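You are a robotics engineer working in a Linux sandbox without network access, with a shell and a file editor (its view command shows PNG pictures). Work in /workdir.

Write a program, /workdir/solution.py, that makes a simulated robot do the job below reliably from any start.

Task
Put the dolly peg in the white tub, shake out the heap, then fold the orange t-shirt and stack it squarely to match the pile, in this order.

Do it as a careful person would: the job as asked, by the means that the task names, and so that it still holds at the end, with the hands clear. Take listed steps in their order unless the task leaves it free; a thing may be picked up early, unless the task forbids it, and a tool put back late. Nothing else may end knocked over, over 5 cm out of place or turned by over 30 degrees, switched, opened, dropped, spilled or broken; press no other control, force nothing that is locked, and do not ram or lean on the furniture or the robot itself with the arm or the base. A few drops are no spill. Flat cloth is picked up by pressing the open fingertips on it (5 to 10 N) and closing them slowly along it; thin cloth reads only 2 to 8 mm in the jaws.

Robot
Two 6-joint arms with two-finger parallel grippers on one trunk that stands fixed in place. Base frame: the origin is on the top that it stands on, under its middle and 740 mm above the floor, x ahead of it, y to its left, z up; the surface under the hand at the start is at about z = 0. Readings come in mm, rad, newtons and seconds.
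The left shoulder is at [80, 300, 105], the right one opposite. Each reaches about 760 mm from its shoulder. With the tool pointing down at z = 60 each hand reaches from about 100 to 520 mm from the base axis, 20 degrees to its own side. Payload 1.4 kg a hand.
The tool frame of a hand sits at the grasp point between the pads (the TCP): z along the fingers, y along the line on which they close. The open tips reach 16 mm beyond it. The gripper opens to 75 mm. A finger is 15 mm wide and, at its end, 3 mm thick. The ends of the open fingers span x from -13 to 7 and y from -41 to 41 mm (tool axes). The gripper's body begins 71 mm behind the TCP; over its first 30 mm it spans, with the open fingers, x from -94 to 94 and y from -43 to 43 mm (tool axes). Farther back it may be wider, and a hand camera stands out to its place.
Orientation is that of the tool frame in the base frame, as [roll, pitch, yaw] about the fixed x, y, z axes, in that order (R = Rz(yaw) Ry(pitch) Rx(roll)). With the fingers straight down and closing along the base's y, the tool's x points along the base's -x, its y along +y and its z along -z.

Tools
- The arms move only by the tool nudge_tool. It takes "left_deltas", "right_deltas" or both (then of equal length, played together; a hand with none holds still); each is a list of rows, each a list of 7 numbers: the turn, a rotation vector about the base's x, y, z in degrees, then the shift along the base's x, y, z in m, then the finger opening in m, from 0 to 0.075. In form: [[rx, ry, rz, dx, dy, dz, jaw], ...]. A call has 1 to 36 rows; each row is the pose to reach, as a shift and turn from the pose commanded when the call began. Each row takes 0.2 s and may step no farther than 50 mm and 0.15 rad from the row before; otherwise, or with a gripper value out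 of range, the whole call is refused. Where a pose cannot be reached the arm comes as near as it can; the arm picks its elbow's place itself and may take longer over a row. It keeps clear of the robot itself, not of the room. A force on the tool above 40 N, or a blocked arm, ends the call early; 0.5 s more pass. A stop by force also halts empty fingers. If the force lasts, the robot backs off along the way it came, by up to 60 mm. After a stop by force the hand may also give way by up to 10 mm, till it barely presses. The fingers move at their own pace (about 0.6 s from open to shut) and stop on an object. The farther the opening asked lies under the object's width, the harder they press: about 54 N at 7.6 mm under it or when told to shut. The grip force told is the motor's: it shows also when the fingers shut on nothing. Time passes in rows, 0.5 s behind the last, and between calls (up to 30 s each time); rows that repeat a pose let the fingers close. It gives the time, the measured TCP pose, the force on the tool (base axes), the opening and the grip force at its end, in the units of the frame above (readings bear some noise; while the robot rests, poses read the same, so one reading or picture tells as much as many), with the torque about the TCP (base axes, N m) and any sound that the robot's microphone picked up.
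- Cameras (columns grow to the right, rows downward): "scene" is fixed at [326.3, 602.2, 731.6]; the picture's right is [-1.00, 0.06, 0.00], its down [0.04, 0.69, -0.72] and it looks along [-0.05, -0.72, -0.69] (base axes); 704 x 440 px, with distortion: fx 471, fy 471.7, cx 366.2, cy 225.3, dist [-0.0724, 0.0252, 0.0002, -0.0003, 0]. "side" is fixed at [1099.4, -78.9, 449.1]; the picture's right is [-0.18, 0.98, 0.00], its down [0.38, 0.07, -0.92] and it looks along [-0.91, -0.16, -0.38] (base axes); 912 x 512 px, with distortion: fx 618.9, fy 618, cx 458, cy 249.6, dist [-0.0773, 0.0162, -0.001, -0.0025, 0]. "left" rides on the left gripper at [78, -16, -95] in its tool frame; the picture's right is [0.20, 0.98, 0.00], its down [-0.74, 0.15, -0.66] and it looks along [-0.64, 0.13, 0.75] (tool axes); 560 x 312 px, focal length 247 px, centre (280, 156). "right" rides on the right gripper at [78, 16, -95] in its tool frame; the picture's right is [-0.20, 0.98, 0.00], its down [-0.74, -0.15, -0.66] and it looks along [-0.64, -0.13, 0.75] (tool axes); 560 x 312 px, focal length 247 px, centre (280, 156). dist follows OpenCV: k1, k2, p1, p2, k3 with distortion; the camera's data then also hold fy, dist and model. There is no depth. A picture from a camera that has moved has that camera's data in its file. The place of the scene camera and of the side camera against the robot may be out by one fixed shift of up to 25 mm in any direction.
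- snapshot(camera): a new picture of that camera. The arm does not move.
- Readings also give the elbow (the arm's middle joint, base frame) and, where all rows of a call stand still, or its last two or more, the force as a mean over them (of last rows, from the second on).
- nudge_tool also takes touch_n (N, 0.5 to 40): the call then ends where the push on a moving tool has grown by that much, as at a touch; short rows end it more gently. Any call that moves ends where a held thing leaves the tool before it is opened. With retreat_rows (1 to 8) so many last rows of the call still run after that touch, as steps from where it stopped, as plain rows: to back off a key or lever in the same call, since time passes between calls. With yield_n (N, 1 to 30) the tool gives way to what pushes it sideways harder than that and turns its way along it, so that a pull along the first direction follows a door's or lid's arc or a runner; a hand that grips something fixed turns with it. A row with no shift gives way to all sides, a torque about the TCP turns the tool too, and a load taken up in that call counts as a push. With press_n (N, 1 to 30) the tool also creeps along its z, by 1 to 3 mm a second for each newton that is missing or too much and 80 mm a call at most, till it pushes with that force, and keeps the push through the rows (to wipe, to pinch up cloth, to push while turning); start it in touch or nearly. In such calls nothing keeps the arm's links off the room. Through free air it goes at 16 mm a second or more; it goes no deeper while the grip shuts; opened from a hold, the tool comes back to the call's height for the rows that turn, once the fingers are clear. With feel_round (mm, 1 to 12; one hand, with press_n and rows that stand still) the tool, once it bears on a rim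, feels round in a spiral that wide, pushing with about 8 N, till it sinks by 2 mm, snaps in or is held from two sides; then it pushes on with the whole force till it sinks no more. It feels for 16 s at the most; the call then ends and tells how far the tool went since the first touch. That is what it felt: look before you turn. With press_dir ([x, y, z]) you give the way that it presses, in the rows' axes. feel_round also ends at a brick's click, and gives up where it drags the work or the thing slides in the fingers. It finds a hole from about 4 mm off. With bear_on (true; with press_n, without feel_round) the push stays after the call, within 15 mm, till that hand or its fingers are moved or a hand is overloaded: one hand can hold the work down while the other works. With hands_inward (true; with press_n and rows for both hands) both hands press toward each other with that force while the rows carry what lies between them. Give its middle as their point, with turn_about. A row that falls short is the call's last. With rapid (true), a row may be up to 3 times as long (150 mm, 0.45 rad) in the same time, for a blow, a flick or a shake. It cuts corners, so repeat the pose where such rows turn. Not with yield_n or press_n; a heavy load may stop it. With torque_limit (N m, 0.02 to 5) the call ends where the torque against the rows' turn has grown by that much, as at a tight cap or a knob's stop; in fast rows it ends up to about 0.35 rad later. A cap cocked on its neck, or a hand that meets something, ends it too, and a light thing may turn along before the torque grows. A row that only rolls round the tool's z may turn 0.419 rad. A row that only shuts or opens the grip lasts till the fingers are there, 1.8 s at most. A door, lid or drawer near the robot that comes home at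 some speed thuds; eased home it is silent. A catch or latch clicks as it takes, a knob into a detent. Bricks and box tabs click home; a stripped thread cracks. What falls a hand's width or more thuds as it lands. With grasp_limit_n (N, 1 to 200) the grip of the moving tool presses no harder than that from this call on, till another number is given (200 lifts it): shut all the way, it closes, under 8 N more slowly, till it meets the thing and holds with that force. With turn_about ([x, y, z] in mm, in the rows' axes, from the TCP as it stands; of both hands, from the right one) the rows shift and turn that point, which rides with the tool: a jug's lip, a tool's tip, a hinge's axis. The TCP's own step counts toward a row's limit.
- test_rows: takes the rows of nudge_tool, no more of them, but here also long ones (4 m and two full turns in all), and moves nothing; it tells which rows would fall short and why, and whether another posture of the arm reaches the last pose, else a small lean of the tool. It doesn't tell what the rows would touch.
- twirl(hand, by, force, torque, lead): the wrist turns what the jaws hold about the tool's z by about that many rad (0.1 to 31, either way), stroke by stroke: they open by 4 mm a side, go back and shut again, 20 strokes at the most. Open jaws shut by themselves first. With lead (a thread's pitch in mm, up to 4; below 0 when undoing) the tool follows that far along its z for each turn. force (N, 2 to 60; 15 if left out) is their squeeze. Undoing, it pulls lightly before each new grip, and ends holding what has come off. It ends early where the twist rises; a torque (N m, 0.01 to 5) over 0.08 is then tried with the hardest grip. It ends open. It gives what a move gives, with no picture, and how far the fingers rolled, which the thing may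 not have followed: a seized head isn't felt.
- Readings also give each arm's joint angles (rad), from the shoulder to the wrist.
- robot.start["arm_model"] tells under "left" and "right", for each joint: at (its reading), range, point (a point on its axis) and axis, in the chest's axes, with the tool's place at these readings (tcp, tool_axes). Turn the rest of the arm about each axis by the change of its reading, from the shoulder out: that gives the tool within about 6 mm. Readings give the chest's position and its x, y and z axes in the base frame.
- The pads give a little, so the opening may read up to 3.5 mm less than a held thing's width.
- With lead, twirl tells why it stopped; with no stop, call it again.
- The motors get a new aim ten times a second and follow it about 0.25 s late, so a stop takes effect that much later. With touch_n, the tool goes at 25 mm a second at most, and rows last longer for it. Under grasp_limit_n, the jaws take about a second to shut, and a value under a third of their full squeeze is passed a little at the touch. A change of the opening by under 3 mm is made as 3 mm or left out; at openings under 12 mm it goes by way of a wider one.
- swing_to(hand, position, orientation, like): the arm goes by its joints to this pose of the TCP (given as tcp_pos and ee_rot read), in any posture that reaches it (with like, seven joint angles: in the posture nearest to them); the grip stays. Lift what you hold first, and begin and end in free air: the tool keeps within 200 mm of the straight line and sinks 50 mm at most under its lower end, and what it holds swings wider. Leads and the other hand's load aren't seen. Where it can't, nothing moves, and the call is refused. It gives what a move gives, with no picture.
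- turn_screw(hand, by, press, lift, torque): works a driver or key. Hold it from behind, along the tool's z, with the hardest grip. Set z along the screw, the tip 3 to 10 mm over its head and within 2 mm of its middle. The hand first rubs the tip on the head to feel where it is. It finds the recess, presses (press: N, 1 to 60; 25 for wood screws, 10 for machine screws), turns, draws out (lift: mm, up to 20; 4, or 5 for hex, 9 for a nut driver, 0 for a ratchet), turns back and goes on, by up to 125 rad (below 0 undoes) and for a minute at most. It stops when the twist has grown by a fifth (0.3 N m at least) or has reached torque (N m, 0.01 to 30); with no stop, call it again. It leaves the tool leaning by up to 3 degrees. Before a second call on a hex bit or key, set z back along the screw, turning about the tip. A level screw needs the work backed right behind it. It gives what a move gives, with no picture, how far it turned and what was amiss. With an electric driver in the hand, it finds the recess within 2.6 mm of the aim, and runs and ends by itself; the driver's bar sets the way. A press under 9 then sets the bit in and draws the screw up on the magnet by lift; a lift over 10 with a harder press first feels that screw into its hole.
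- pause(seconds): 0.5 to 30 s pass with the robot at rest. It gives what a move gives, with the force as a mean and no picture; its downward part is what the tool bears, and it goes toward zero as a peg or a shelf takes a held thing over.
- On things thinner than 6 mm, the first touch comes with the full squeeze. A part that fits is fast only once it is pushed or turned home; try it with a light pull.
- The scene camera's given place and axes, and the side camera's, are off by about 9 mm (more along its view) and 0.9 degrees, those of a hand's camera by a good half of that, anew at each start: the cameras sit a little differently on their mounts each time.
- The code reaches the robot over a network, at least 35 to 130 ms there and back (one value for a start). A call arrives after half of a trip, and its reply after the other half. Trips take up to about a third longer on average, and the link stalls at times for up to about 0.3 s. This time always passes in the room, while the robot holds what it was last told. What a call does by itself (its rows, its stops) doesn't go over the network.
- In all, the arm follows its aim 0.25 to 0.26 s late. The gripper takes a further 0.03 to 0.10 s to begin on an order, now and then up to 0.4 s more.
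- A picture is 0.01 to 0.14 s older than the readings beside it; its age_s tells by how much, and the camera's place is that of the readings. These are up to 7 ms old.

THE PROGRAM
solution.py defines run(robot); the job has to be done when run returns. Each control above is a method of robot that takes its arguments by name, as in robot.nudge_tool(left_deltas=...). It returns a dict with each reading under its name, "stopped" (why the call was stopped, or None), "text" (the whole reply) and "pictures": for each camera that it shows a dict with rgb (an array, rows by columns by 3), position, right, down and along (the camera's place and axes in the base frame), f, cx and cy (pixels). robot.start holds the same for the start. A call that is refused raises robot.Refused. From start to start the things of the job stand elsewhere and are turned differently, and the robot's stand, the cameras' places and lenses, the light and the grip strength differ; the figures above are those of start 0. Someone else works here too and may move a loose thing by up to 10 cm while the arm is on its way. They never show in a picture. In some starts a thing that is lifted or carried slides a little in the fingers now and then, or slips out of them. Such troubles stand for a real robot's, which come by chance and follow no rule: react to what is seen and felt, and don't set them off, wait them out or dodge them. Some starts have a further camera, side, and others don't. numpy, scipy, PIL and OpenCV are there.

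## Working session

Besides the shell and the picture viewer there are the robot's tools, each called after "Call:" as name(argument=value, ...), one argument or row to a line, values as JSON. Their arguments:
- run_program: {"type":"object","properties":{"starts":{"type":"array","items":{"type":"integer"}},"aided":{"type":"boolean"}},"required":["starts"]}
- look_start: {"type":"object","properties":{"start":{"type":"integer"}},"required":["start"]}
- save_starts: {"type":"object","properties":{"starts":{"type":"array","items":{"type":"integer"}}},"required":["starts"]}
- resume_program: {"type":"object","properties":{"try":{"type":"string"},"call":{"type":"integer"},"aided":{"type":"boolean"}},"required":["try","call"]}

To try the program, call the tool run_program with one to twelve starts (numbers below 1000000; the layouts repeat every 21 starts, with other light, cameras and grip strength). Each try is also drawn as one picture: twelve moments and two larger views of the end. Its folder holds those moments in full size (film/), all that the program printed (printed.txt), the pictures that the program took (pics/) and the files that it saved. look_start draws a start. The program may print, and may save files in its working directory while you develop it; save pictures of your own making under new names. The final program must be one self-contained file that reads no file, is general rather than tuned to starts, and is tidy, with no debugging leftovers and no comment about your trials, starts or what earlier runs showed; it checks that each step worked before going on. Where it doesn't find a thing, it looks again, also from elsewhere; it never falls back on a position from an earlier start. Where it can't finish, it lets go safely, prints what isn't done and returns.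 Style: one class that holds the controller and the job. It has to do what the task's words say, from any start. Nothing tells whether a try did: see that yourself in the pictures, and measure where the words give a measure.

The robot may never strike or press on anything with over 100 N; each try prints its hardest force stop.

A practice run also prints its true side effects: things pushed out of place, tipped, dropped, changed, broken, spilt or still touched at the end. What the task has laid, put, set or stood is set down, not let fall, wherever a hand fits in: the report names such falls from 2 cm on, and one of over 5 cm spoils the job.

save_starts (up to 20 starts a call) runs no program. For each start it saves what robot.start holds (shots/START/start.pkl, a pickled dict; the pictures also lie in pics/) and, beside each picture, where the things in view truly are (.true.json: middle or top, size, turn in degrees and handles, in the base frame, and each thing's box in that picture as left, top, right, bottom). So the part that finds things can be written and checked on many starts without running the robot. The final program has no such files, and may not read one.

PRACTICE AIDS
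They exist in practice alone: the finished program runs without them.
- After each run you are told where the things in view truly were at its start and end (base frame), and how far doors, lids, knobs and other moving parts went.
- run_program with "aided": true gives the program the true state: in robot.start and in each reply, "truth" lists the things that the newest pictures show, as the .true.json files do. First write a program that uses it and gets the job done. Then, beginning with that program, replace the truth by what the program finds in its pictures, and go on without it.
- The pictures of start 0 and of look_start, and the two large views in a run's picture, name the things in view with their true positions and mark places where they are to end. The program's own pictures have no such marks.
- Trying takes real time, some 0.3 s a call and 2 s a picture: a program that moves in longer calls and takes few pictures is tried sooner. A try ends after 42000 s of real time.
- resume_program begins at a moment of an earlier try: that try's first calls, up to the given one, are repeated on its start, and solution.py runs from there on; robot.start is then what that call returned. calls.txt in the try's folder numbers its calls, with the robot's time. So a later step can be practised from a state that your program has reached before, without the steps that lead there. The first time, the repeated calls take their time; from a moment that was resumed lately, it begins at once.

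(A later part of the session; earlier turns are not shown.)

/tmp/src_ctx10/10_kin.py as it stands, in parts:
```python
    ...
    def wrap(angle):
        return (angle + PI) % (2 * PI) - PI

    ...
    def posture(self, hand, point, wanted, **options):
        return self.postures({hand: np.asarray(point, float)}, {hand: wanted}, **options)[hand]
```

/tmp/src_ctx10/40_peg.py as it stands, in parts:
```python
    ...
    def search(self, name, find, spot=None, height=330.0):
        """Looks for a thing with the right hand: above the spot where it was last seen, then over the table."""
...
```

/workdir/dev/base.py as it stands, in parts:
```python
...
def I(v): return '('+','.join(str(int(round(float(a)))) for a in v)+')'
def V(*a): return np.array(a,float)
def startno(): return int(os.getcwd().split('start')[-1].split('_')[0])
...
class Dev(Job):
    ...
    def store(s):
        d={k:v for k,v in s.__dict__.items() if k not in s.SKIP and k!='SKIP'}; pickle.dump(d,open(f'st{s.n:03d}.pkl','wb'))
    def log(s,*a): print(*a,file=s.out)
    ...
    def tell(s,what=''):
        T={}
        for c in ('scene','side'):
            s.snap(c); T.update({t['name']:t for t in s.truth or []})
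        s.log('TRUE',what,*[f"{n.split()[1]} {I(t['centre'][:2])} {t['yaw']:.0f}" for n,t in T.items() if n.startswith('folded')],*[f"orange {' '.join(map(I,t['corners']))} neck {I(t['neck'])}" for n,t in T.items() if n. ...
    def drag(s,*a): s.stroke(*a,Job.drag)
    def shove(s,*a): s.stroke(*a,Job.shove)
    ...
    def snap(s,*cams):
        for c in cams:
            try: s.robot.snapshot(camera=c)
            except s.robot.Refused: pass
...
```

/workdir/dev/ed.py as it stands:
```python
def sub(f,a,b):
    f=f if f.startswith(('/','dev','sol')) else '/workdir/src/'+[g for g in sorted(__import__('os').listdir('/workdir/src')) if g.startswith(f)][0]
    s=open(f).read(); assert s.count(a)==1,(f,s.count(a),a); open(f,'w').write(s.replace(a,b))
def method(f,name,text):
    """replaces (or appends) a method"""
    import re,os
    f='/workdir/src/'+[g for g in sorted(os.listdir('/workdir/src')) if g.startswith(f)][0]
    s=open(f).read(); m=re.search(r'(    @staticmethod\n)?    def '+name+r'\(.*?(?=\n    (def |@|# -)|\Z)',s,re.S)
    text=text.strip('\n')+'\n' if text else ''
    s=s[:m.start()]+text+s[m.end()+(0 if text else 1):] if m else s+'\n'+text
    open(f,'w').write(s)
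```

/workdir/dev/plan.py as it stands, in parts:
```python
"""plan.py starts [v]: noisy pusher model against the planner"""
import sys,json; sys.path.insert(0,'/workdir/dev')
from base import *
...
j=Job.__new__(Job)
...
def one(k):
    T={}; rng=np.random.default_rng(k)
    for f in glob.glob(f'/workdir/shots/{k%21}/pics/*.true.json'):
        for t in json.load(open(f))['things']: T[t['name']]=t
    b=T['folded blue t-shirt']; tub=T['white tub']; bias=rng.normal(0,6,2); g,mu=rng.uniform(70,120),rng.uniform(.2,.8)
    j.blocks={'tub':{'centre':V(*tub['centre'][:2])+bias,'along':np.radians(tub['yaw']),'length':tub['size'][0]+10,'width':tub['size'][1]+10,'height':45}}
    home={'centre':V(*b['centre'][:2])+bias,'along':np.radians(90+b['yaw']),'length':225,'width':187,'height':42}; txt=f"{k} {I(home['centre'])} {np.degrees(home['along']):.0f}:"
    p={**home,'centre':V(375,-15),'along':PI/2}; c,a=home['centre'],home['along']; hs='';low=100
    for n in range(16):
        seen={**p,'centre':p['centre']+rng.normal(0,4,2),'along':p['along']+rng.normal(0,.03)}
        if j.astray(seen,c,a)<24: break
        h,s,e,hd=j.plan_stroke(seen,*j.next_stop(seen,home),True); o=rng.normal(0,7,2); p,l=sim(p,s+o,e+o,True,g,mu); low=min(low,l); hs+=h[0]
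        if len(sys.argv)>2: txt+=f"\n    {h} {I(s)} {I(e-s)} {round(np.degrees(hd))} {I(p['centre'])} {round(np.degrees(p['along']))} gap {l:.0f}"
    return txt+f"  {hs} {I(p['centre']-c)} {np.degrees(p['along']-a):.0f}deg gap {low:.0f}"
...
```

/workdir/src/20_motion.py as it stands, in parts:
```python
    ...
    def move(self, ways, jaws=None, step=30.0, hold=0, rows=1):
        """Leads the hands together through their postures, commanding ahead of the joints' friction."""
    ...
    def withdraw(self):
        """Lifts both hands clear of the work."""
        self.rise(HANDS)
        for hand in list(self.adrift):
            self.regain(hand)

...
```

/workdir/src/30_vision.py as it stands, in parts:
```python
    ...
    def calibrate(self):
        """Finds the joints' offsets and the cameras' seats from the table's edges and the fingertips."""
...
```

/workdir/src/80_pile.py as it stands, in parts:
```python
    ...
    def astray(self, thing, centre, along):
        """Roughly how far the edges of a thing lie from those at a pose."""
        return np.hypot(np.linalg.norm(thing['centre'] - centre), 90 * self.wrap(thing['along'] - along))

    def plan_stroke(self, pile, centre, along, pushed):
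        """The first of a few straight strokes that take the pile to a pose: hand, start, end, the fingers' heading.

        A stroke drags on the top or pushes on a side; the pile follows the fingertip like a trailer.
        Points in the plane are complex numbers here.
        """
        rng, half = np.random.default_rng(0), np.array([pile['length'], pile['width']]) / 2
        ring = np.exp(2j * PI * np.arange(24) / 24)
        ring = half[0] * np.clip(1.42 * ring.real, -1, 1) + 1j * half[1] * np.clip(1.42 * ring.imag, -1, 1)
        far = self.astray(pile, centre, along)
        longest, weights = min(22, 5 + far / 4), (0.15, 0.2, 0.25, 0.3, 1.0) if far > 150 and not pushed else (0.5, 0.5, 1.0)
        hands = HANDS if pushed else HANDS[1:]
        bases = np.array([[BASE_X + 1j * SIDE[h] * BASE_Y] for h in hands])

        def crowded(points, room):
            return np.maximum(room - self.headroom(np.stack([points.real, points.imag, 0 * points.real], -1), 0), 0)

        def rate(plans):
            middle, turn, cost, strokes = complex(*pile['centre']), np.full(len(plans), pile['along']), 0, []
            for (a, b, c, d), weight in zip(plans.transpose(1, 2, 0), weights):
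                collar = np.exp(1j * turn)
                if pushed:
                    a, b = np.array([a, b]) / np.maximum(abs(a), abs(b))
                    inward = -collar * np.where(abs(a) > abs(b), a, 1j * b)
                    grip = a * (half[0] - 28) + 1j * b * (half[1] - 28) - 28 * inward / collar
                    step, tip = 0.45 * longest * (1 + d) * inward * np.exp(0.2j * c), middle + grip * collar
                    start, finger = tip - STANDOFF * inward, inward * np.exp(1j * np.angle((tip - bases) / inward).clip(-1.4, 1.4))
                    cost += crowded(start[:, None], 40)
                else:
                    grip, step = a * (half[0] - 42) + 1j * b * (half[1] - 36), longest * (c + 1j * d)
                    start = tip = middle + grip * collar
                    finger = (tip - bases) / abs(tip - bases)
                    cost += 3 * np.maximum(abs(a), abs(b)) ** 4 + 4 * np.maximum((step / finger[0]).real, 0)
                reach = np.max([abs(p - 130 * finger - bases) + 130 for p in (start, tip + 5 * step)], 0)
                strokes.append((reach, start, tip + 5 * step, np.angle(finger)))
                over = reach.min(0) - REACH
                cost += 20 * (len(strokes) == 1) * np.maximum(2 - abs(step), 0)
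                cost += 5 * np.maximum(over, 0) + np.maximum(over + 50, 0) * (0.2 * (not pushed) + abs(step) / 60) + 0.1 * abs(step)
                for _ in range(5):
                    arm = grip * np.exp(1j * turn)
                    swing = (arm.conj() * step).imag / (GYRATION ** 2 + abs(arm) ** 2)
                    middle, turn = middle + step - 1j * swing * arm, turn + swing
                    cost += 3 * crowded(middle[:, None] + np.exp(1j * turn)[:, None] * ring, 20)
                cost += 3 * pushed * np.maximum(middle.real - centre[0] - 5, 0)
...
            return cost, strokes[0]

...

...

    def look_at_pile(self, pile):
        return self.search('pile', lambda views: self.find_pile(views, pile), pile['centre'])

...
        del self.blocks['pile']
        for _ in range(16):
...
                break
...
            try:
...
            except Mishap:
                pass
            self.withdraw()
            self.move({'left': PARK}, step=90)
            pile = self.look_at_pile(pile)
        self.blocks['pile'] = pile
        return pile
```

```bash
cd /workdir && cat > /tmp/e.py <<'E'
import sys; sys.path.insert(0,'/workdir/dev')
from ed import *
sub('80',"(0.15, 0.2, 0.25, 0.3, 1.0) if far > 150 else (0.5, 0.5, 1.0)","(0.15, 0.2, 0.25, 0.3, 1.0) if far > 150 and not pushed else (0.5, 0.5, 1.0)")
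sub('80',".clip(-1, 1))\n                    cost += crowded",".clip(-1.4, 1.4))\n                    cost += crowded")
sub('80',"middle + grip * collar\n                    start, finger","middle + grip * collar\n                    start, finger")
sub('80',"(len(strokes) == 1) * np.maximum(3 - abs(step), 0)","(len(strokes) == 1) * np.maximum(2 - abs(step), 0)")
sub('80',"cost += weight * np.hypot(abs(middle - complex(*centre)), 90 * self.wrap(turn - along))",
"""twist = self.wrap(turn - along)
                cost += weight * np.hypot(abs(middle - complex(*centre)), 90 * twist) + 100 * pushed * twist ** 2""")
sub('80','''    def look_at_pile(self, pile):''','''    def next_stop(self, pile, home):
        """Where to push the pile next: past the tub, then along its far side, where the hands still reach, then home."""
        corner = self.blocks['tub']['centre'] + [160, 235]
        (x, y), (home_x, home_y) = pile['centre'], home['centre']
        if x < corner[0] - 25 and y > corner[1] - 70:
            return np.array([corner[0], max(corner[1], -30.0)]), 1.75
        if y > home_y + 30:
            return np.array([min(home_x, corner[0] + 45), home_y]), np.clip(home['along'], 1.6, 1.9)
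        return home['centre'], home['along']

    def look_at_pile(self, pile):''')
method('80','move_pile','''
    def move_pile(self, pile, goal, pushed):
        """Brings the pile to the pose of a goal, stroke by stroke; gives it as it is seen there."""
        del self.blocks['pile']
        for _ in range(16):
            if self.astray(pile, goal['centre'], goal['along']) < 24:
                break
            stop = self.next_stop(pile, goal) if pushed else (goal['centre'], goal['along'])
            try:
                (self.shove if pushed else self.drag)(pile, *self.plan_stroke(pile, *stop, pushed))
            except Mishap:
                pass
            self.withdraw()
            self.move({'left': PARK}, step=90)
            pile = self.look_at_pile(pile)
        self.blocks['pile'] = pile
        return pile
''')
sub('dev/plan.py',"j.plan_stroke(seen,c,a,True)","j.plan_stroke(seen,*j.next_stop(seen,home),True)")
E
python3 /tmp/e.py; time OMP_NUM_THREADS=1 python3 dev/plan.py "range(21)"
```

```text
0 (808,-181) 85:  rrrrlrr (-14,-8) -10deg gap 22
1 (763,-181) 118:  rrrrlrrrrr (-1,15) -2deg gap 49
2 (764,-245) 110:  rrrrlrr (-17,-9) -4deg gap 40
3 (824,-178) 120:  rrlrlrrr (-2,-6) 4deg gap 36
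4 (773,-207) 110:  rlrrlrr (-10,-7) 2deg gap 53
5 (792,-210) 87:  rrrrlrrrr (-13,2) -1deg gap 25
6 (769,-146) 95:  rrrlr (-10,8) -1deg gap 14
7 (745,-187) 107:  rlrrlr (1,-2) 4deg gap 43
8 (760,-224) 117:  rrrllrr (2,-16) -0deg gap 39
9 (769,-155) 71:  rrrlrr (-2,-2) 11deg gap 14
10 (723,-198) 98:  rrrrlr (-5,-3) 3deg gap 37
11 (777,-212) 118:  rrrrlrr (-1,16) -1deg gap 57
12 (762,-168) 101:  rlrrlr (5,-5) 8deg gap 42
13 (745,-285) 97:  rrrrlrrrrrrrrrrr (36,19) 9deg gap 43
14 (780,-220) 98:  rrrrlrr (-10,-10) 6deg gap 35
15 (761,-161) 73:  rrrlrr (7,14) 5deg gap 44
16 (761,-222) 87:  rlrllrrr (3,2) 3deg gap 49
17 (755,-219) 110:  rrrrlr (7,-5) 2deg gap 19
18 (767,-187) 104:  rrllrr (-13,-8) -4deg gap 41
19 (754,-223) 83:  rrrrlrrr (6,17) 8deg gap 35
20 (798,-187) 125:  rllrlrrr (18,-7) 4deg gap 34
real	1m22.622s
user	1m54.968s
sys	0m30.421s
```

```bash
cd /workdir && cat > /tmp/e.py <<'E'
import sys; sys.path.insert(0,'/workdir/dev')
from ed import *
sub('80',"min(home_x, corner[0] + 45)","min(home_x - 10, corner[0] + 25)")
sub('80','''        for _ in range(16):
            if self.astray(pile, goal['centre'], goal['along']) < 24:
                break
''','''        off = np.inf
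        for _ in range(16):
            before, off = off, self.astray(pile, goal['centre'], goal['along'])
            if off < 24 or before - 3 < off < 40:
                break
''')
E
python3 /tmp/e.py; cat > solution.py <<'E'
import sys,traceback; sys.path.insert(0,'/workdir/dev')
from base import *
def run(robot):
    j=Dev(robot); k=startno(); j.P=dict(z=13); j.log('P',j.P)
    try:
        j.calibrate(); j.search('tub',j.find_tub); home=j.look_at_pile(j.search('pile',j.find_pile,V(700,-200))); j.home=j.blocks['pile']=home; j.log('HOME',I(home['centre']),round(np.degrees(home['along'])),I([home['length'],home['width']])); j.tell()
        p=j.move_pile(home,{'centre':V(375,-15),'along':PI/2},False); j.log('BACK')
        j.move_pile(p,home,True)
    except Exception as e: print(j.n,repr(e)); j.log(traceback.format_exc()); j.snap('scene','side')
    j.store()
E
cat > /tmp/dr.py <<'E'
import sys,traceback; sys.path.insert(0,'/workdir/dev')
from base import *
def run(robot):
    j=Dev(robot,resume=('037_start3',20)); j.P=dict(z=13); j.blocks={}
    def feel(h,spot,axes,height):
        try: return Job.feel(j,h,spot,axes,height)
        except Mishap as e:
            if 'else' not in str(e): raise
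            q=j.posture(h,np.append(spot,height),axes,ahead=TIP,floor=20.); j.move({h:q}); return {h:q}
    j.feel=feel; j.SKIP=j.SKIP+('feel',)
    p={'centre':V(375,-15),'along':PI/2,'length':225,'width':187,'height':56}
    Job.shove(j,p,'right',V(238,-15),V(378,-15),1.0); j.withdraw()
    p['centre']=V(705,-30); Job.shove(j,p,'left',V(690,125),V(700,20),-0.4); j.withdraw(); j.move({'left':PARK},step=90)
    p['centre']=V(715,-130); Job.shove(j,p,'right',V(680,25),V(700,-100),0.1); j.withdraw()
    p['centre']=V(715,-130); p['height']=42; Job.drag(j,p,'right',V(680,-125),V(600,-50),0.3); j.withdraw()
E
SOL=/tmp/dr.py python3 dev/dry.py 3 037_start3 20 2>&1 | cut -c1-130 | grep -v "feel<feel" | head -70
```

```text
low right (205,-62,-30) -10
low right (195,-79,-43) -23
low right (199,-67,-65) -45
low right (198,-70,-88) -68
low right (199,-69,-108) -88
low right (198,-70,-129) -109
low right (201,-62,-145) -125
low right (204,-54,-163) -143
low right (205,-53,-180) -160
low right (204,-54,-197) -177
low right (205,-53,-213) -193
low right (204,-54,-230) -210
low right (214,-42,-200) -180
low right (222,-30,-173) -153
low right (227,-19,-146) -126
low right (231,-12,-118) -98
low right (234,-8,-90) -70
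low right (236,-6,-61) -41
low right (237,-7,-32) -12
low left (658,137,-34) -14
low left (644,141,-58) -38
low left (629,146,-80) -60
low left (613,150,-102) -82
low left (596,155,-122) -102
low left (607,153,-143) -123
low left (605,154,-167) -147
low left (601,154,-191) -171
low left (597,155,-215) -195
low left (591,156,-239) -219
low left (605,154,-258) -238
low left (603,154,-287) -267
low left (599,155,-316) -296
low left (592,156,-344) -324
Traceback (most recent call last):
  File "/workdir/dev/dry.py", line 15, in <module>
    m=Mock(int(k)%21,(sys.argv[2],int(sys.argv[3])) if len(sys.argv)>3 else None); runpy.run_path(os.environ.get('SOL','/workdir/s
                                                                                   ~~~~~~~~~~~~~~~~~~~~~~~~~~~~~~~~~~~~~~~~~~~~~~~
  File "/tmp/dr.py", line 13, in run
    p['centre']=V(705,-30); Job.shove(j,p,'left',V(690,125),V(700,20),-0.4); j.withdraw(); j.move({'left':PARK},step=90)
                            ~~~~~~~~~^^^^^^^^^^^^^^^^^^^^^^^^^^^^^^^^^^^^^^
  File "job", line 1161, in shove
  File "/tmp/dr.py", line 6, in feel
    try: return Job.feel(j,h,spot,axes,height)
                ~~~~~~~~^^^^^^^^^^^^^^^^^^^^^^
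  File "job", line 1132, in feel
  File "job", line 317, in shifted
  File "job", line 208, in postures
base.Mishap: the left hand does not reach [ 680.  129. -348.]
```

```bash
cd /workdir && python3 - <<'E'
s=open('/tmp/dr.py').read()
a=s.index('        try: return Job.feel'); b=s.index('    j.feel=feel')
s=s[:a]+"        q=[j.posture(h,np.append(spot,z),axes,ahead=TIP,floor=20.) for z in (150,height)]; j.move({h:q},step=90); return {h:q[1]}\n"+s[b:]
open('/tmp/dr.py','w').write(s)
E
SOL=/tmp/dr.py python3 dev/dry.py 3 037_start3 20 2>&1 | cut -c1-130 | head -50
```

```text
low right (612,-122,-24) -4
low right (603,-122,-33) -13
low right (594,-123,-42) -22
low right (585,-123,-50) -30
low right (584,-117,-32) -12
low right (576,-112,-30) -10
low right (568,-106,-28) -8
low right (572,-95,-25) -5
low right (562,-88,-24) -4
low right (552,-81,-23) -3
low right (543,-74,-22) -2
low right (534,-67,-21) -1
low right (525,-60,-21) -1
low right (525,-60,-21) -1
[21] send<feel  |r (238,-17,-6) gap (231,100,62) (26,37,-89)(91,-40,10)
[22] send<shove  |r (239,-14,35) gap (241,100,102) (26,37,-89)(91,-40,10)
[23] send<shove  |r (252,-4,26) gap (244,100,102) (26,37,-89)(91,-40,10)
[24] send<shove  |r (256,-24,2) gap (255,100,89) (26,37,-89)(91,-40,10)
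[25] send<shove  |r (277,-10,14) gap (255,100,100) (26,37,-89)(91,-40,10)
[26] send<shove  |r (299,-10,11) gap (255,100,105) (26,37,-89)(91,-40,10)
[27] send<shove  |r (317,-14,8) gap (257,100,106) (26,37,-89)(91,-40,10)
[28] send<shove  |r (336,-16,6) gap (258,100,109) (26,37,-89)(91,-40,10)
[29] send<shove  |r (352,-22,2) gap (259,100,114) (26,37,-89)(91,-40,10)
[30] send<shove  |r (376,-18,5) gap (257,100,119) (26,37,-89)(91,-40,10)
[31] send<shove  |r (345,-27,30) gap (246,100,121) (26,37,-89)(91,-40,10)
[32] send<rise  |r (345,-27,179) gap (212,100,136) (26,37,-89)(91,-40,10)
[33] send<feel  |l (688,124,-12) gap (191,100,182) (62,-22,-75)(-18,-97,14)
[34] send<shove  |l (689,124,38) gap (194,100,211) (62,-22,-75)(-18,-97,14)
[35] send<shove  |l (691,114,16) gap (188,100,212) (62,-22,-75)(-18,-97,14)
[36] send<shove  |l (700,101,14) gap (182,100,212) (62,-22,-75)(-18,-97,14)
[37] send<shove  |l (687,91,-12) gap (177,100,209) (62,-22,-75)(-18,-97,14)
[38] send<shove  |l (692,73,4) gap (169,100,214) (62,-22,-75)(-18,-97,14)
[39] send<shove  |l (696,55,1) gap (163,100,219) (62,-22,-75)(-18,-97,14)
[40] send<shove  |l (698,37,1) gap (157,100,223) (62,-22,-75)(-18,-97,14)
[41] send<shove  |l (700,20,1) gap (152,100,227) (62,-22,-75)(-18,-97,14)
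[42] send<shove  |l (697,47,35) gap (158,100,225) (62,-22,-75)(-18,-97,14)
[43] send<rise  |l (687,50,183) gap (159,100,226) (73,-25,-63)(-18,-97,19)
[44] send  |l (224,374,330) gap (154,100,47) (66,28,-70)(-65,-27,-71)
[45] send<feel  |r (683,25,-8) gap (296,100,179) (76,15,-63)(20,-98,1)
[46] send<shove  |r (681,24,38) gap (387,100,228) (77,16,-61)(21,-98,0)
[47] send<shove  |r (682,13,24) gap (392,100,226) (76,15,-63)(20,-98,1)
[48] send<shove  |r (687,5,17) gap (395,100,223) (76,15,-63)(20,-98,1)
[49] send<shove  |r (686,-10,7) gap (403,100,217) (76,15,-63)(20,-98,1)
[50] send<shove  |r (688,-29,6) gap (412,100,213) (76,15,-63)(20,-98,1)
[51] send<shove  |r (691,-46,5) gap (423,100,210) (76,15,-63)(20,-98,1)
[52] send<shove  |r (694,-64,5) gap (431,100,206) (76,15,-63)(20,-98,1)
[53] send<shove  |r (697,-82,5) gap (439,100,204) (76,15,-63)(20,-98,1)
[54] send<shove  |r (700,-100,5) gap (447,100,201) (76,15,-63)(20,-98,1)
[55] send<shove  |r (693,-74,36) gap (438,100,206) (76,15,-63)(20,-98,1)
[56] send<rise  |r (678,-77,164) gap (437,100,218) (76,15,-63)(20,-98,1)
```

Call:
run_program(
  starts=[0,3,8,13,16,20,23,28,9,17],
)

```text
start 0: the program ran to its end; ended at 319 s after 283 calls; force stops 0; side effects: tee pile was pushed out of place; picture: runs/038_start0/film.png
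truly, at the start (base frame, mm): dolly peg middle [442.0, -236.0, 9.0], turned -20.0 degrees; dolly tub top [552.0, -265.0, 4.0], turned -1.0 degrees; orange t-shirt middle [254.0, -203.0, 32.0], its own corners (two of the hem, then the upper outer ends) [[250.0, -124.0, 1.0], [259.0, -196.0, 1.0], [156.0, -252.0, 1.0], [331.0, -148.0, 1.0]], the middle of its top edge [232.0, -287.0, 5.0], 21% lying open; white tub middle [552.0, -265.0, 23.0], turned -1.0 degrees; folded blue t-shirt middle [807.0, -180.0, 31.0], turned -5.0 degrees; folded white t-shirt middle [819.0, -182.0, 10.0], turned -7.0 degrees
truly, at the end (base frame, mm): dolly peg middle [442.0, -236.0, 9.0], turned -20.0 degrees; dolly tub top [552.0, -265.0, 4.0], turned -1.0 degrees; orange t-shirt middle [254.0, -203.0, 32.0], its own corners (two of the hem, then the upper outer ends) [[250.0, -124.0, 1.0], [259.0, -196.0, 1.0], [156.0, -252.0, 1.0], [332.0, -149.0, 1.0]], the middle of its top edge [232.0, -287.0, 5.0], 21% lying open
281 Mishap('a move was cut short')

start 3: the program ran to its end; ended at 707 s after 634 calls; force stops 0; side effects: tee pile was pushed out of place; tee pile was pushed out of place; picture: runs/038_start3/film.png
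truly, at the start (base frame, mm): dolly peg middle [444.0, -224.0, 9.0], turned 10.0 degrees; dolly tub top [545.0, -240.0, 4.0], turned -1.0 degrees; orange t-shirt middle [254.0, -203.0, 32.0], its own corners (two of the hem, then the upper outer ends) [[250.0, -124.0, 1.0], [259.0, -196.0, 1.0], [156.0, -252.0, 1.0], [331.0, -148.0, 1.0]], the middle of its top edge [232.0, -287.0, 5.0], 21% lying open; white tub middle [545.0, -240.0, 23.0], turned -1.0 degrees; folded blue t-shirt middle [812.0, -163.0, 31.0], turned 30.0 degrees
truly, at the end (base frame, mm): dolly peg middle [444.0, -224.0, 9.0], turned 10.0 degrees; dolly tub top [545.0, -243.0, 4.0], turned 0.0 degrees; orange t-shirt middle [254.0, -203.0, 32.0], its own corners (two of the hem, then the upper outer ends) [[250.0, -124.0, 1.0], [259.0, -196.0, 1.0], [156.0, -252.0, 1.0], [331.0, -148.0, 1.0]], the middle of its top edge [232.0, -287.0, 5.0], 21% lying open; white tub middle [545.0, -243.0, 23.0], turned 0.0 degrees; folded blue t-shirt middle [799.0, -68.0, 10.0], turned 8.0 degrees; folded white t-shirt middle [874.0, -293.0, 10.0], turned 18.0 degrees
73 the fingers have come down on something else
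88 the fingers have come down on something else
103 the fingers have come down on something else
118 the fingers have come down on something else
133 the fingers have come down on something else
148 the fingers have come down on something else
163 the fingers have come down on something else
178 the fingers have come down on something else
193 the fingers have come down on something else
208 the fingers have come down on something else
223 the fingers have come down on something else
238 the fingers have come down on something else
253 the fingers have come down on something else
268 the fingers have come down on something else

start 8: the program ran to its end; ended at 356 s after 295 calls; force stops 0; side effects: none; picture: runs/038_start8/film.png
truly, at the start (base frame, mm): dolly peg middle [446.0, -225.0, 9.0], turned 15.0 degrees; dolly tub top [552.0, -299.0, 4.0], turned -3.0 degrees; orange t-shirt middle [254.0, -203.0, 32.0], its own corners (two of the hem, then the upper outer ends) [[250.0, -124.0, 1.0], [259.0, -196.0, 1.0], [156.0, -252.0, 1.0], [331.0, -148.0, 1.0]], the middle of its top edge [232.0, -287.0, 5.0], 21% lying open; white tub middle [552.0, -299.0, 23.0], turned -3.0 degrees; folded blue t-shirt middle [770.0, -216.0, 31.0], turned 27.0 degrees; folded white t-shirt middle [781.0, -214.0, 10.0], turned 24.0 degrees
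truly, at the end (base frame, mm): dolly peg middle [446.0, -225.0, 9.0], turned 15.0 degrees; dolly tub top [552.0, -299.0, 4.0], turned -3.0 degrees; orange t-shirt middle [253.0, -203.0, 32.0], its own corners (two of the hem, then the upper outer ends) [[250.0, -124.0, 2.0], [259.0, -196.0, 1.0], [156.0, -252.0, 1.0], [332.0, -150.0, 1.0]], the middle of its top edge [232.0, -287.0, 5.0], 20% lying open; white tub middle [552.0, -299.0, 23.0], turned -3.0 degrees; folded blue t-shirt middle [773.0, -219.0, 31.0], turned 30.0 degrees; folded white t-shirt middle [772.0, -219.0, 10.0], turned 27.0 degrees

start 13: the program ran to its end; ended at 468 s after 419 calls; force stops 1, the hardest at 40 N; side effects: tee pile was pushed out of place; picture: runs/038_start13/film.png
truly, at the start (base frame, mm): dolly peg middle [452.0, -244.0, 9.0], turned 11.0 degrees; dolly tub top [550.0, -255.0, 4.0], turned 4.0 degrees; orange t-shirt middle [254.0, -203.0, 32.0], its own corners (two of the hem, then the upper outer ends) [[250.0, -124.0, 1.0], [259.0, -196.0, 1.0], [156.0, -252.0, 1.0], [331.0, -148.0, 1.0]], the middle of its top edge [232.0, -287.0, 5.0], 21% lying open; white tub middle [550.0, -255.0, 23.0], turned 4.0 degrees; folded blue t-shirt middle [734.0, -267.0, 31.0], turned 7.0 degrees; folded white t-shirt middle [738.0, -265.0, 10.0], turned 4.0 degrees
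truly, at the end (base frame, mm): dolly peg middle [452.0, -244.0, 9.0], turned 11.0 degrees; dolly tub top [550.0, -255.0, 4.0], turned 4.0 degrees; orange t-shirt middle [254.0, -203.0, 32.0], its own corners (two of the hem, then the upper outer ends) [[250.0, -124.0, 1.0], [259.0, -196.0, 1.0], [156.0, -252.0, 1.0], [331.0, -148.0, 1.0]], the middle of its top edge [232.0, -287.0, 5.0], 21% lying open; white tub middle [550.0, -255.0, 23.0], turned 4.0 degrees; folded blue t-shirt middle [732.0, -260.0, 10.0], turned 8.0 degrees; folded white t-shirt middle [906.0, -174.0, 10.0], turned 3.0 degrees
92 a move was cut short
108 the fingers have come down on something else
124 the fingers have come down on something else
139 the fingers have come down on something else
154 the fingers have come down on something else
169 the fingers have come down on something else
184 the fingers have come down on something else
199 the fingers have come down on something else
214 the fingers have come down on something else
229 the fingers have come down on something else
244 the fingers have come down on something else
259 the fingers have come down on something else
274 the fingers have come down on something else

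start 16: the program ran to its end; ended at 568 s after 465 calls; force stops 0; side effects: tee pile was pushed out of place; picture: runs/038_start16/film.png
truly, at the start (base frame, mm): dolly peg middle [444.0, -259.0, 9.0], turned -5.0 degrees; dolly tub top [554.0, -298.0, 4.0], turned 15.0 degrees; orange t-shirt middle [236.0, -197.0, 32.0], its own corners (two of the hem, then the upper outer ends) [[240.0, -276.0, 1.0], [231.0, -204.0, 1.0], [334.0, -148.0, 1.0], [159.0, -252.0, 1.0]], the middle of its top edge [258.0, -113.0, 5.0], 21% lying open; white tub middle [554.0, -298.0, 23.0], turned 15.0 degrees; folded blue t-shirt middle [765.0, -226.0, 31.0], turned -3.0 degrees; folded white t-shirt middle [776.0, -228.0, 10.0], turned -5.0 degrees
truly, at the end (base frame, mm): dolly peg middle [444.0, -259.0, 9.0], turned -5.0 degrees; dolly tub top [554.0, -298.0, 4.0], turned 15.0 degrees; orange t-shirt middle [235.0, -197.0, 32.0], its own corners (two of the hem, then the upper outer ends) [[240.0, -276.0, 1.0], [231.0, -204.0, 1.0], [334.0, -148.0, 1.0], [159.0, -252.0, 1.0]], the middle of its top edge [258.0, -113.0, 5.0], 20% lying open; white tub middle [554.0, -298.0, 23.0], turned 15.0 degrees; folded blue t-shirt middle [823.0, -260.0, 31.0], turned 22.0 degrees; folded white t-shirt middle [812.0, -255.0, 10.0], turned 17.0 degrees

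start 20: the program ran to its end; ended at 367 s after 318 calls; force stops 0; side effects: none; picture: runs/038_start20/film.png
truly, at the start (base frame, mm): dolly peg middle [435.0, -228.0, 9.0], turned -7.0 degrees; dolly tub top [549.0, -244.0, 4.0], turned 3.0 degrees; orange t-shirt middle [254.0, -203.0, 32.0], its own corners (two of the hem, then the upper outer ends) [[250.0, -124.0, 1.0], [259.0, -196.0, 1.0], [156.0, -252.0, 1.0], [331.0, -148.0, 1.0]], the middle of its top edge [232.0, -287.0, 5.0], 21% lying open; white tub middle [549.0, -244.0, 23.0], turned 3.0 degrees; folded blue t-shirt middle [800.0, -194.0, 31.0], turned 35.0 degrees; folded white t-shirt middle [811.0, -192.0, 10.0], turned 33.0 degrees
truly, at the end (base frame, mm): dolly peg middle [435.0, -228.0, 9.0], turned -7.0 degrees; dolly tub top [549.0, -244.0, 4.0], turned 3.0 degrees; orange t-shirt middle [254.0, -203.0, 32.0], its own corners (two of the hem, then the upper outer ends) [[250.0, -124.0, 1.0], [259.0, -196.0, 1.0], [156.0, -252.0, 1.0], [330.0, -147.0, 1.0]], the middle of its top edge [232.0, -287.0, 5.0], 20% lying open; white tub middle [549.0, -244.0, 23.0], turned 3.0 degrees; folded blue t-shirt middle [781.0, -208.0, 31.0], turned 32.0 degrees; folded white t-shirt middle [781.0, -206.0, 10.0], turned 32.0 degrees

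start 23: the program ran to its end; ended at 380 s after 329 calls; force stops 0; side effects: none; picture: runs/038_start23/film.png
truly, at the start (base frame, mm): dolly peg middle [447.0, -257.0, 9.0], turned -1.0 degrees; dolly tub top [536.0, -271.0, 4.0], turned 1.0 degrees; orange t-shirt middle [254.0, -203.0, 32.0], its own corners (two of the hem, then the upper outer ends) [[250.0, -124.0, 1.0], [259.0, -196.0, 1.0], [156.0, -252.0, 1.0], [331.0, -148.0, 1.0]], the middle of its top edge [232.0, -287.0, 5.0], 21% lying open; white tub middle [536.0, -271.0, 23.0], turned 1.0 degrees; folded blue t-shirt middle [763.0, -242.0, 31.0], turned 20.0 degrees; folded white t-shirt middle [769.0, -239.0, 10.0], turned 17.0 degrees
truly, at the end (base frame, mm): dolly peg middle [447.0, -257.0, 9.0], turned -1.0 degrees; dolly tub top [536.0, -271.0, 4.0], turned 1.0 degrees; orange t-shirt middle [254.0, -202.0, 30.0], its own corners (two of the hem, then the upper outer ends) [[250.0, -124.0, 2.0], [259.0, -196.0, 1.0], [156.0, -252.0, 1.0], [323.0, -150.0, 7.0]], the middle of its top edge [232.0, -287.0, 5.0], 20% lying open; white tub middle [536.0, -271.0, 23.0], turned 1.0 degrees; folded blue t-shirt middle [751.0, -252.0, 31.0], turned 32.0 degrees; folded white t-shirt middle [751.0, -249.0, 10.0], turned 28.0 degrees

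start 28: the program ran to its end; ended at 307 s after 257 calls; force stops 0; side effects: none; picture: runs/038_start28/film.png
truly, at the start (base frame, mm): dolly peg middle [435.0, -298.0, 9.0], turned -18.0 degrees; dolly tub top [536.0, -287.0, 4.0], turned 0.0 degrees; orange t-shirt middle [254.0, -203.0, 32.0], its own corners (two of the hem, then the upper outer ends) [[250.0, -124.0, 1.0], [259.0, -196.0, 1.0], [156.0, -252.0, 1.0], [331.0, -148.0, 1.0]], the middle of its top edge [232.0, -287.0, 5.0], 21% lying open; white tub middle [536.0, -287.0, 23.0], turned 0.0 degrees; folded blue t-shirt middle [745.0, -189.0, 31.0], turned 17.0 degrees; folded white t-shirt middle [749.0, -187.0, 10.0], turned 14.0 degrees; slab glass board middle [97.0, 228.0, -196.0], turned 180.0 degrees
truly, at the end (base frame, mm): dolly peg middle [435.0, -298.0, 9.0], turned -18.0 degrees; dolly tub top [536.0, -287.0, 4.0], turned 0.0 degrees; orange t-shirt middle [254.0, -203.0, 32.0], its own corners (two of the hem, then the upper outer ends) [[250.0, -124.0, 1.0], [259.0, -196.0, 1.0], [156.0, -252.0, 1.0], [330.0, -148.0, 6.0]], the middle of its top edge [232.0, -287.0, 5.0], 20% lying open; folded blue t-shirt middle [731.0, -200.0, 31.0], turned 20.0 degrees; white tub middle [536.0, -287.0, 23.0], turned 0.0 degrees; folded white t-shirt middle [725.0, -196.0, 10.0], turned 18.0 degrees

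start 9: the program ran to its end; ended at 494 s after 402 calls; force stops 0; side effects: tee pile was pushed out of place; tee pile was pushed out of place; picture: runs/038_start9/film.png
truly, at the start (base frame, mm): dolly peg middle [439.0, -282.0, 9.0], turned 26.0 degrees; dolly tub top [551.0, -314.0, 4.0], turned -8.0 degrees; orange t-shirt middle [236.0, -197.0, 32.0], its own corners (two of the hem, then the upper outer ends) [[240.0, -276.0, 1.0], [231.0, -204.0, 1.0], [334.0, -148.0, 1.0], [159.0, -252.0, 1.0]], the middle of its top edge [258.0, -113.0, 5.0], 21% lying open; white tub middle [551.0, -314.0, 23.0], turned -8.0 degrees; fretwork board middle [527.0, 228.0, -190.0], turned 180.0 degrees; folded blue t-shirt middle [774.0, -156.0, 31.0], turned -19.0 degrees; folded white t-shirt middle [779.0, -161.0, 10.0], turned -22.0 degrees
truly, at the end (base frame, mm): dolly peg middle [439.0, -282.0, 9.0], turned 26.0 degrees; dolly tub top [551.0, -314.0, 4.0], turned -8.0 degrees; orange t-shirt middle [236.0, -197.0, 32.0], its own corners (two of the hem, then the upper outer ends) [[240.0, -276.0, 1.0], [231.0, -204.0, 1.0], [334.0, -148.0, 1.0], [159.0, -252.0, 1.0]], the middle of its top edge [258.0, -113.0, 5.0], 21% lying open; folded blue t-shirt middle [708.0, -105.0, 31.0], turned 30.0 degrees; folded white t-shirt middle [672.0, -37.0, 10.0], turned 22.0 degrees; white tub middle [551.0, -314.0, 23.0], turned -8.0 degrees
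253 the fingers have come down on something else
267 the fingers have come down on something else
281 the fingers have come down on something else
295 the fingers have come down on something else
309 the fingers have come down on something else
323 the fingers have come down on something else
337 the fingers have come down on something else
351 the fingers have come down on something else
365 the fingers have come down on something else
379 the fingers have come down on something else
393 the fingers have come down on something else

start 17: the program ran to its end; ended at 279 s after 239 calls; force stops 0; side effects: none; picture: runs/038_start17/film.png
truly, at the start (base frame, mm): dolly peg middle [458.0, -271.0, 9.0], turned 7.0 degrees; dolly tub top [545.0, -275.0, 4.0], turned 1.0 degrees; orange t-shirt middle [236.0, -197.0, 32.0], its own corners (two of the hem, then the upper outer ends) [[240.0, -276.0, 1.0], [231.0, -204.0, 1.0], [334.0, -148.0, 1.0], [159.0, -252.0, 1.0]], the middle of its top edge [258.0, -113.0, 5.0], 21% lying open; white tub middle [545.0, -275.0, 23.0], turned 1.0 degrees; brass thumb nut middle [446.0, 336.0, -185.0], turned -180.0 degrees; brass thumb nut middle [500.0, 336.0, -185.0], turned -180.0 degrees; round pocket frame middle [312.0, 218.0, -180.0], turned -180.0 degrees; brass thumb nut middle [554.0, 336.0, -185.0], turned -180.0 degrees; fretwork board middle [527.0, 228.0, -190.0], turned 180.0 degrees; folded blue t-shirt middle [748.0, -221.0, 31.0], turned 20.0 degrees; green glass wedge middle [167.0, 312.0, -183.0], turned 96.0 degrees; folded white t-shirt middle [753.0, -218.0, 10.0], turned 17.0 degrees; red glass wedge middle [97.0, 312.0, -183.0], turned -76.0 degrees; slab glass board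 middle [97.0, 228.0, -196.0], turned 180.0 degrees
truly, at the end (base frame, mm): dolly peg middle [458.0, -271.0, 9.0], turned 7.0 degrees; dolly tub top [545.0, -275.0, 4.0], turned 1.0 degrees; orange t-shirt middle [236.0, -197.0, 32.0], its own corners (two of the hem, then the upper outer ends) [[240.0, -276.0, 1.0], [231.0, -204.0, 1.0], [334.0, -148.0, 1.0], [159.0, -252.0, 1.0]], the middle of its top edge [258.0, -113.0, 5.0], 21% lying open; white tub middle [545.0, -275.0, 23.0], turned 1.0 degrees; folded blue t-shirt middle [741.0, -210.0, 31.0], turned 22.0 degrees; folded white t-shirt middle [739.0, -204.0, 10.0], turned 17.0 degrees
```

```bash
cd /workdir && cat > dev/strokes.sh <<'E'
#!/bin/bash
# strokes.sh run starts...
r=$1; shift; for k in "$@"; do echo "== $k"; python3 - runs/${r}_start$k/log.txt <<'P'
import sys,re
t=open('/workdir/'+sys.argv[1]).read(); last=None;rep=0
print(re.search('HOME.*',t)[0])
for s in t.split('STROKE ')[1:]:
    h=s.split('\n')[0].split(); f=re.search(r'FELT \(.*,(.*)\)',s); z=re.findall(r'send<shove|\] shove.*?\|. \(\S*,(-?\d+)\)',s); tr=re.search(r'TRUE(.*)',s)
    tr=re.sub(r' orange.*','',tr[1]).replace('blue','b').replace('white','w') if tr else ''
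    if 'FAILED' in s and tr==last: rep+=1; continue
    last=tr; print(h[0][0],h[2],h[3],'at',h[6],h[8],'h',h[10],'f',f[1] if f else 'FAIL',' '.join(z[1:-1]),'=>',tr,'\nBACK'*('BACK' in s))
if rep: print(rep,'repeats')
P
done
E
dev/strokes.sh 038 0 3 13 16 9 | cut -c1-130; grep -A16 -m1 "^STROKE" runs/038_start3/log.txt | tail -1; grep -B9 -m1 FAILED runs/038_start3/log.txt | cut -c1-120;  grep -B12 -m1 FAILED runs/038_start13/log.txt | cut -c1-170; tail -22 runs/038_start0/log.txt | cut -c1-200
```

```text
== 0
HOME (814,-168) 88 (223,185)
r (814,-168) 88 at (765,-215) (-101,110) h 7 f 33  =>   
r (743,-94) 69 at (690,-87) (-109,110) h 19 f 33  =>   
r (660,-10) 62 at (636,5) (-110,71) h 28 f 34  =>   
r (567,52) 62 at (516,47) (-110,-96) h 37 f 34  =>   
r (471,-28) 64 at (517,11) (-110,29) h 34 f 34  =>   
BACK
r (381,-22) 76 at (241,-24) (138,-28) h 50 f 0 26 14 12 12 13 12 13 10 =>   
r (463,-24) 101 at (328,-31) (140,8) h 42 f 0 24 16 15 13 10 13 13 14 =>   
r (558,-14) 100 at (422,-8) (140,4) h 37 f 0 28 14 12 10 11 13 13 14 =>   
r (657,-15) 90 at (523,-43) (107,-13) h 27 f -1 27 16 10 11 12 13 12 =>   
l (710,-1) 105 at (693,154) (18,-139) h -16 f -2 26 18 10 9 8 13 9 38 =>   
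l (719,-84) 94 at (664,67) (20,-110) h -24 f -3 34 8 12 9 9 10 37 =>  
== 3
HOME (826,-152) 121 (221,185)
r (826,-152) 121 at (744,-122) (-104,64) h 15 f 43  =>   
r (733,-105) 123 at (700,-48) (-108,110) h 21 f 30  =>   
r (555,-37) 117 at (441,-102) (116,80) h 27 f 0 25 15 16 12 13 14 14 16 =>   
l (642,1) 113 at (498,4) (121,42) h -30 f -1 24 21 10 9 12 13 12 14 =>   
l (723,38) 103 at (711,184) (11,-140) h -13 f -2 22 10 22 12 6 9 14 11 =>   
l (746,-68) 108 at (699,69) (14,-51) h -23 f -1 26 18 19 20 =>   
r (761,-88) 106 at (759,-240) (-16,49) h 26 f 1 28 8 8 9 =>   
r (763,-70) 101 at (762,-218) (-12,51) h 21 f 0 22 8 9 9 =>   
l (808,-46) 101 at (717,97) (8,-51) h -20 f -2 36 7 12 10 =>   
r (762,-65) 101 at (762,-213) (-12,51) h 21 f 1 11 10 12 14 =>   
l (767,-48) 98 at (716,92) (5,-55) h -21 f -3 17 27 7 15 =>   
r (769,-72) 103 at (761,-223) (-13,50) h 23 f 1 29 16 8 8 =>   
l (763,-54) 100 at (713,85) (7,-52) h -21 f -2 23 19 15 10 =>   
r (777,-75) 103 at (762,-228) (-13,50) h 23 f 2 19 25 8 9 =>   
l (783,-56) 99 at (710,77) (7,-51) h -22 f -2 19 24 24 23 =>   
r (796,-73) 102 at (662,-78) (41,8) h 20 f 1 33 13 22 14 =>   
r (797,-73) 102 at (765,-228) (-12,50) h 21 f 0 15 8 8 14 =>   
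r (807,-64) 100 at (679,-80) (41,7) h 19 f 1 38 9 24 9 =>   
14 repeats
== 13
HOME (731,-282) 97 (224,187)
r (731,-282) 97 at (730,-328) (-1,110) h -2 f 34  =>   
r (733,-197) 102 at (729,-254) (-10,110) h 4 f 34  =>   
r (729,-110) 105 at (696,-50) (-110,104) h 21 f 34  =>   
r (498,-59) 90 at (369,-79) (141,8) h 32 f 0 24 16 14 12 11 12 14 12 =>   
r (596,-45) 93 at (465,-65) (141,7) h 28 f 0 30 13 12 10 11 14 14 15 =>   
l (694,-37) 83 at (651,115) (-20,-140) h -21 f 2 20 17 24 24 26 25 24 24 =>   
l (694,-81) 86 at (645,70) (-10,-141) h -25 f 0 18 27 19 14 10 11 14 14 =>   
r (712,-158) 95 at (690,-14) (10,-139) h -5 f -1 8 10 11 10 11 8 12 13 =>   
13 repeats
== 16
HOME (782,-216) 89 (224,191)
r (782,-216) 89 at (741,-162) (-33,110) h 11 f 39  =>   
r (759,-131) 86 at (705,-133) (-110,110) h 15 f 44  =>   
r (669,-49) 78 at (666,-42) (-110,-3) h 23 f 42  =>   
r (573,-53) 77 at (531,-62) (-110,49) h 27 f 37  =>   
r (473,-18) 77 at (460,10) (-105,-1) h 38 f 38  =>   
BACK
r (382,-21) 82 at (245,-23) (140,-20) h 50 f 2 28 14 15 14 13 15 14 13 =>   
r (470,-14) 102 at (331,-11) (140,10) h 44 f 3 28 20 17 15 14 16 16 20 =>   
r (565,-13) 90 at (429,4) (139,-20) h 36 f 3 31 20 15 15 15 16 16 17 =>   
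r (663,-17) 90 at (527,-35) (110,-14) h 27 f 3 31 20 17 15 14 16 23 =>   
l (732,-8) 101 at (700,141) (8,-134) h -17 f 1 16 23 21 21 8 13 14 15 =>   
l (746,-103) 101 at (681,39) (8,-73) h -26 f 1 28 21 12 14 13 =>   
r (757,-137) 105 at (693,4) (12,-54) h 5 f 4 26 10 11 13 =>   
r (769,-160) 108 at (708,-19) (14,-50) h 9 f 4 18 12 17 17 =>   
r (776,-174) 109 at (715,-32) (15,-50) h 9 f 4 19 14 13 14 =>   
r (784,-191) 112 at (724,-48) (18,-49) h 12 f 5 32 19 9 10 =>   
r (793,-209) 112 at (730,-69) (18,-49) h 12 f 4 26 11 10 11 =>   
r (802,-229) 114 at (711,-101) (17,-38) h 13 f 3 23 21 29 28 =>   
r (807,-232) 114 at (734,-96) (17,-38) h 13 f 3 14 14 23 15 =>   
r (815,-247) 114 at (686,-289) (38,17) h 2 f 4 26 33 26 27 =>   
r (824,-242) 114 at (735,-114) (17,-38) h 12 f 3 24 14 18 18 =>   
r (835,-255) 115 at (697,-279) (38,18) h 3 f 1 33 25 12 9 =>   
== 9
HOME (779,-167) 72 (218,183)
r (779,-167) 72 at (715,-189) (-110,74) h 10 f 28  =>   
r (687,-126) 59 at (691,-118) (-110,78) h 16 f 27  =>   
r (594,-70) 62 at (567,-33) (-110,33) h 28 f 29  =>   
r (508,-39) 65 at (507,-2) (-110,22) h 34 f 30  =>   
r (421,-24) 68 at (491,14) (-69,47) h 36 f 30  =>   
BACK
r (380,-3) 81 at (245,0) (138,-27) h 52 f -1 27 10 13 9 13 12 9 11 =>   
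l (472,3) 102 at (332,22) (140,10) h -41 f -2 21 13 11 12 7 10 11 11 =>   
r (553,-10) 76 at (418,-2) (130,-52) h 36 f -4 20 14 8 8 8 8 9 9 =>   
r (639,-17) 101 at (503,-16) (118,8) h 31 f -5 23 12 8 6 8 13 15 =>   
l (719,-18) 93 at (712,132) (-12,-140) h -18 f 1 19 11 16 27 28 28 28 29 =>   
11 repeats
[53] feel<feel t=55/87  |l (239,375,328) e(-5,-3,4) F(0,0,-2) w=0.0
[64] move_pile t=70/114  |l (228,370,341) e(-5,-3,5) F(0,0,-2) w=0.0
[65] search<look_at_pile t=72/116  |r (711,-158,204) e(4,-7,-18) F(9,1,3) w=0.0
[67] search<look_at_pile t=74/118  |r (582,-125,176) e(-2,-1,-11) F(-1,0,-1) w=0.0
STROKE right pile (620,-9) 121 (205,171) at (593,-15) by (-109,49) heading 28
[69] feel<feel t=76/123  |l (238,375,329) e(-6,-3,5) F(0,0,-1) w=0.0
[70] feel<feel t=78/125  |r (589,-8,72) e(-3,7,-9) F(-2,-1,0) w=0.0
[71] touch_down<feel t=80/126  |r (592,-8,35) e(-1,7,-7) F(7,3,2) w=0.0
[72] feel<feel t=81/128  |r (578,-20,15) e(35,26,64) F(2,2,15) w=0.0
[73] feel<feel t=82/130  |r (580,-19,16) e(39,28,84) F(-3,-2,19) w=0.0
FAILED the fingers have come down on something else
[84] search<look_at_pile t=97/173  |r (583,-139,179) e(0,-2,-10) F(4,0,3) w=0.0
STROKE right pile (631,-25) 107 (203,182) at (583,-27) by (-110,20) heading 28
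[86] feel<feel t=99/180  |l (239,377,330) e(-5,-1,5) F(0,0,0) w=0.0
[87] feel<feel t=101/182  |r (577,-24,64) e(-6,3,-18) F(9,3,1) w=0.0
[88] touch_down<feel t=103/185  |r (581,-22,35) e(-2,4,-7) F(3,2,2) w=0.0
[89] feel<feel t=104/188  |r (578,-24,24) e(45,33,70) F(3,3,15) w=0.0
[90] feel<feel t=105/189  |r (579,-24,23) e(46,34,79) F(-2,1,17) w=0.0
[91] feel<feel t=106/191  |r (579,-22,24) e(47,35,81) F(-2,0,17) w=0.0
FELT (579,-22,24)
[92] drag<stroke t=110/199 stopped in row 12 (right hand): the force on the tool passed its limit at 40 N (the readings are from after the stop); the commanded pose is no
     > stops so far: 1, the hardest at 40 N
     > stopped in row 12 (right hand): the force on the tool passed its limit at 40 N (the readings are from after the stop); the commanded pose is now the measured one
FAILED a move was cut short
[277] shove<stroke t=313/600  |l (674,-23,6) e(-4,0,-24) F(9,-4,-1) w=0.0
[278] rise<withdraw t=314/601 stopped in row 3 (left hand): the arm was blocked; the commanded pose is now the measured one |l (669,-22,163) e(0,0,0) F(3,-3,2) w=0.0
     > stops so far: 1
     > stopped in row 3 (left hand): the arm was blocked; the commanded pose is now the measured one
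[279] rise<withdraw t=315/602  |l (668,-22,184) e(0,0,14) F(-6,2,-1) w=0.0
     > stops so far: 1
[280] swing_to time_s: 315.9 left_tcp_pos: [673.4, -30.0, 194.2] left_ee_rot: [-2.098, 0.04, -1.936] left_contact_force: [-8.3, 3.9, -2.6] left_wrist_torque: [-0.06, -0.08, 0.05] left_grip_width: 0.0 
[281] move_pile t=319/605 stopped in row 9 (left hand): the arm was blocked; the commanded pose is now the measured one |l (222,366,340) e(0,0,0) F(-1,0,4) w=0.0
     > stops so far: 2
     > stopped in row 9 (left hand): the arm was blocked; the commanded pose is now the measured one
Traceback (most recent call last):
  File "solution.py", line 8, in run
    j.move_pile(p,home,True)
    ~~~~~~~~~~~^^^^^^^^^^^^^
  File "job", line 1197, in move_pile
  File "job", line 290, in move
  File "/workdir/dev/base.py", line 36, in send
    try: Job.send(s,commands,jaws,**o)
         ~~~~~~~~^^^^^^^^^^^^^^^^^^^^^
  File "job", line 263, in send
base.Mishap: a move was cut short
```

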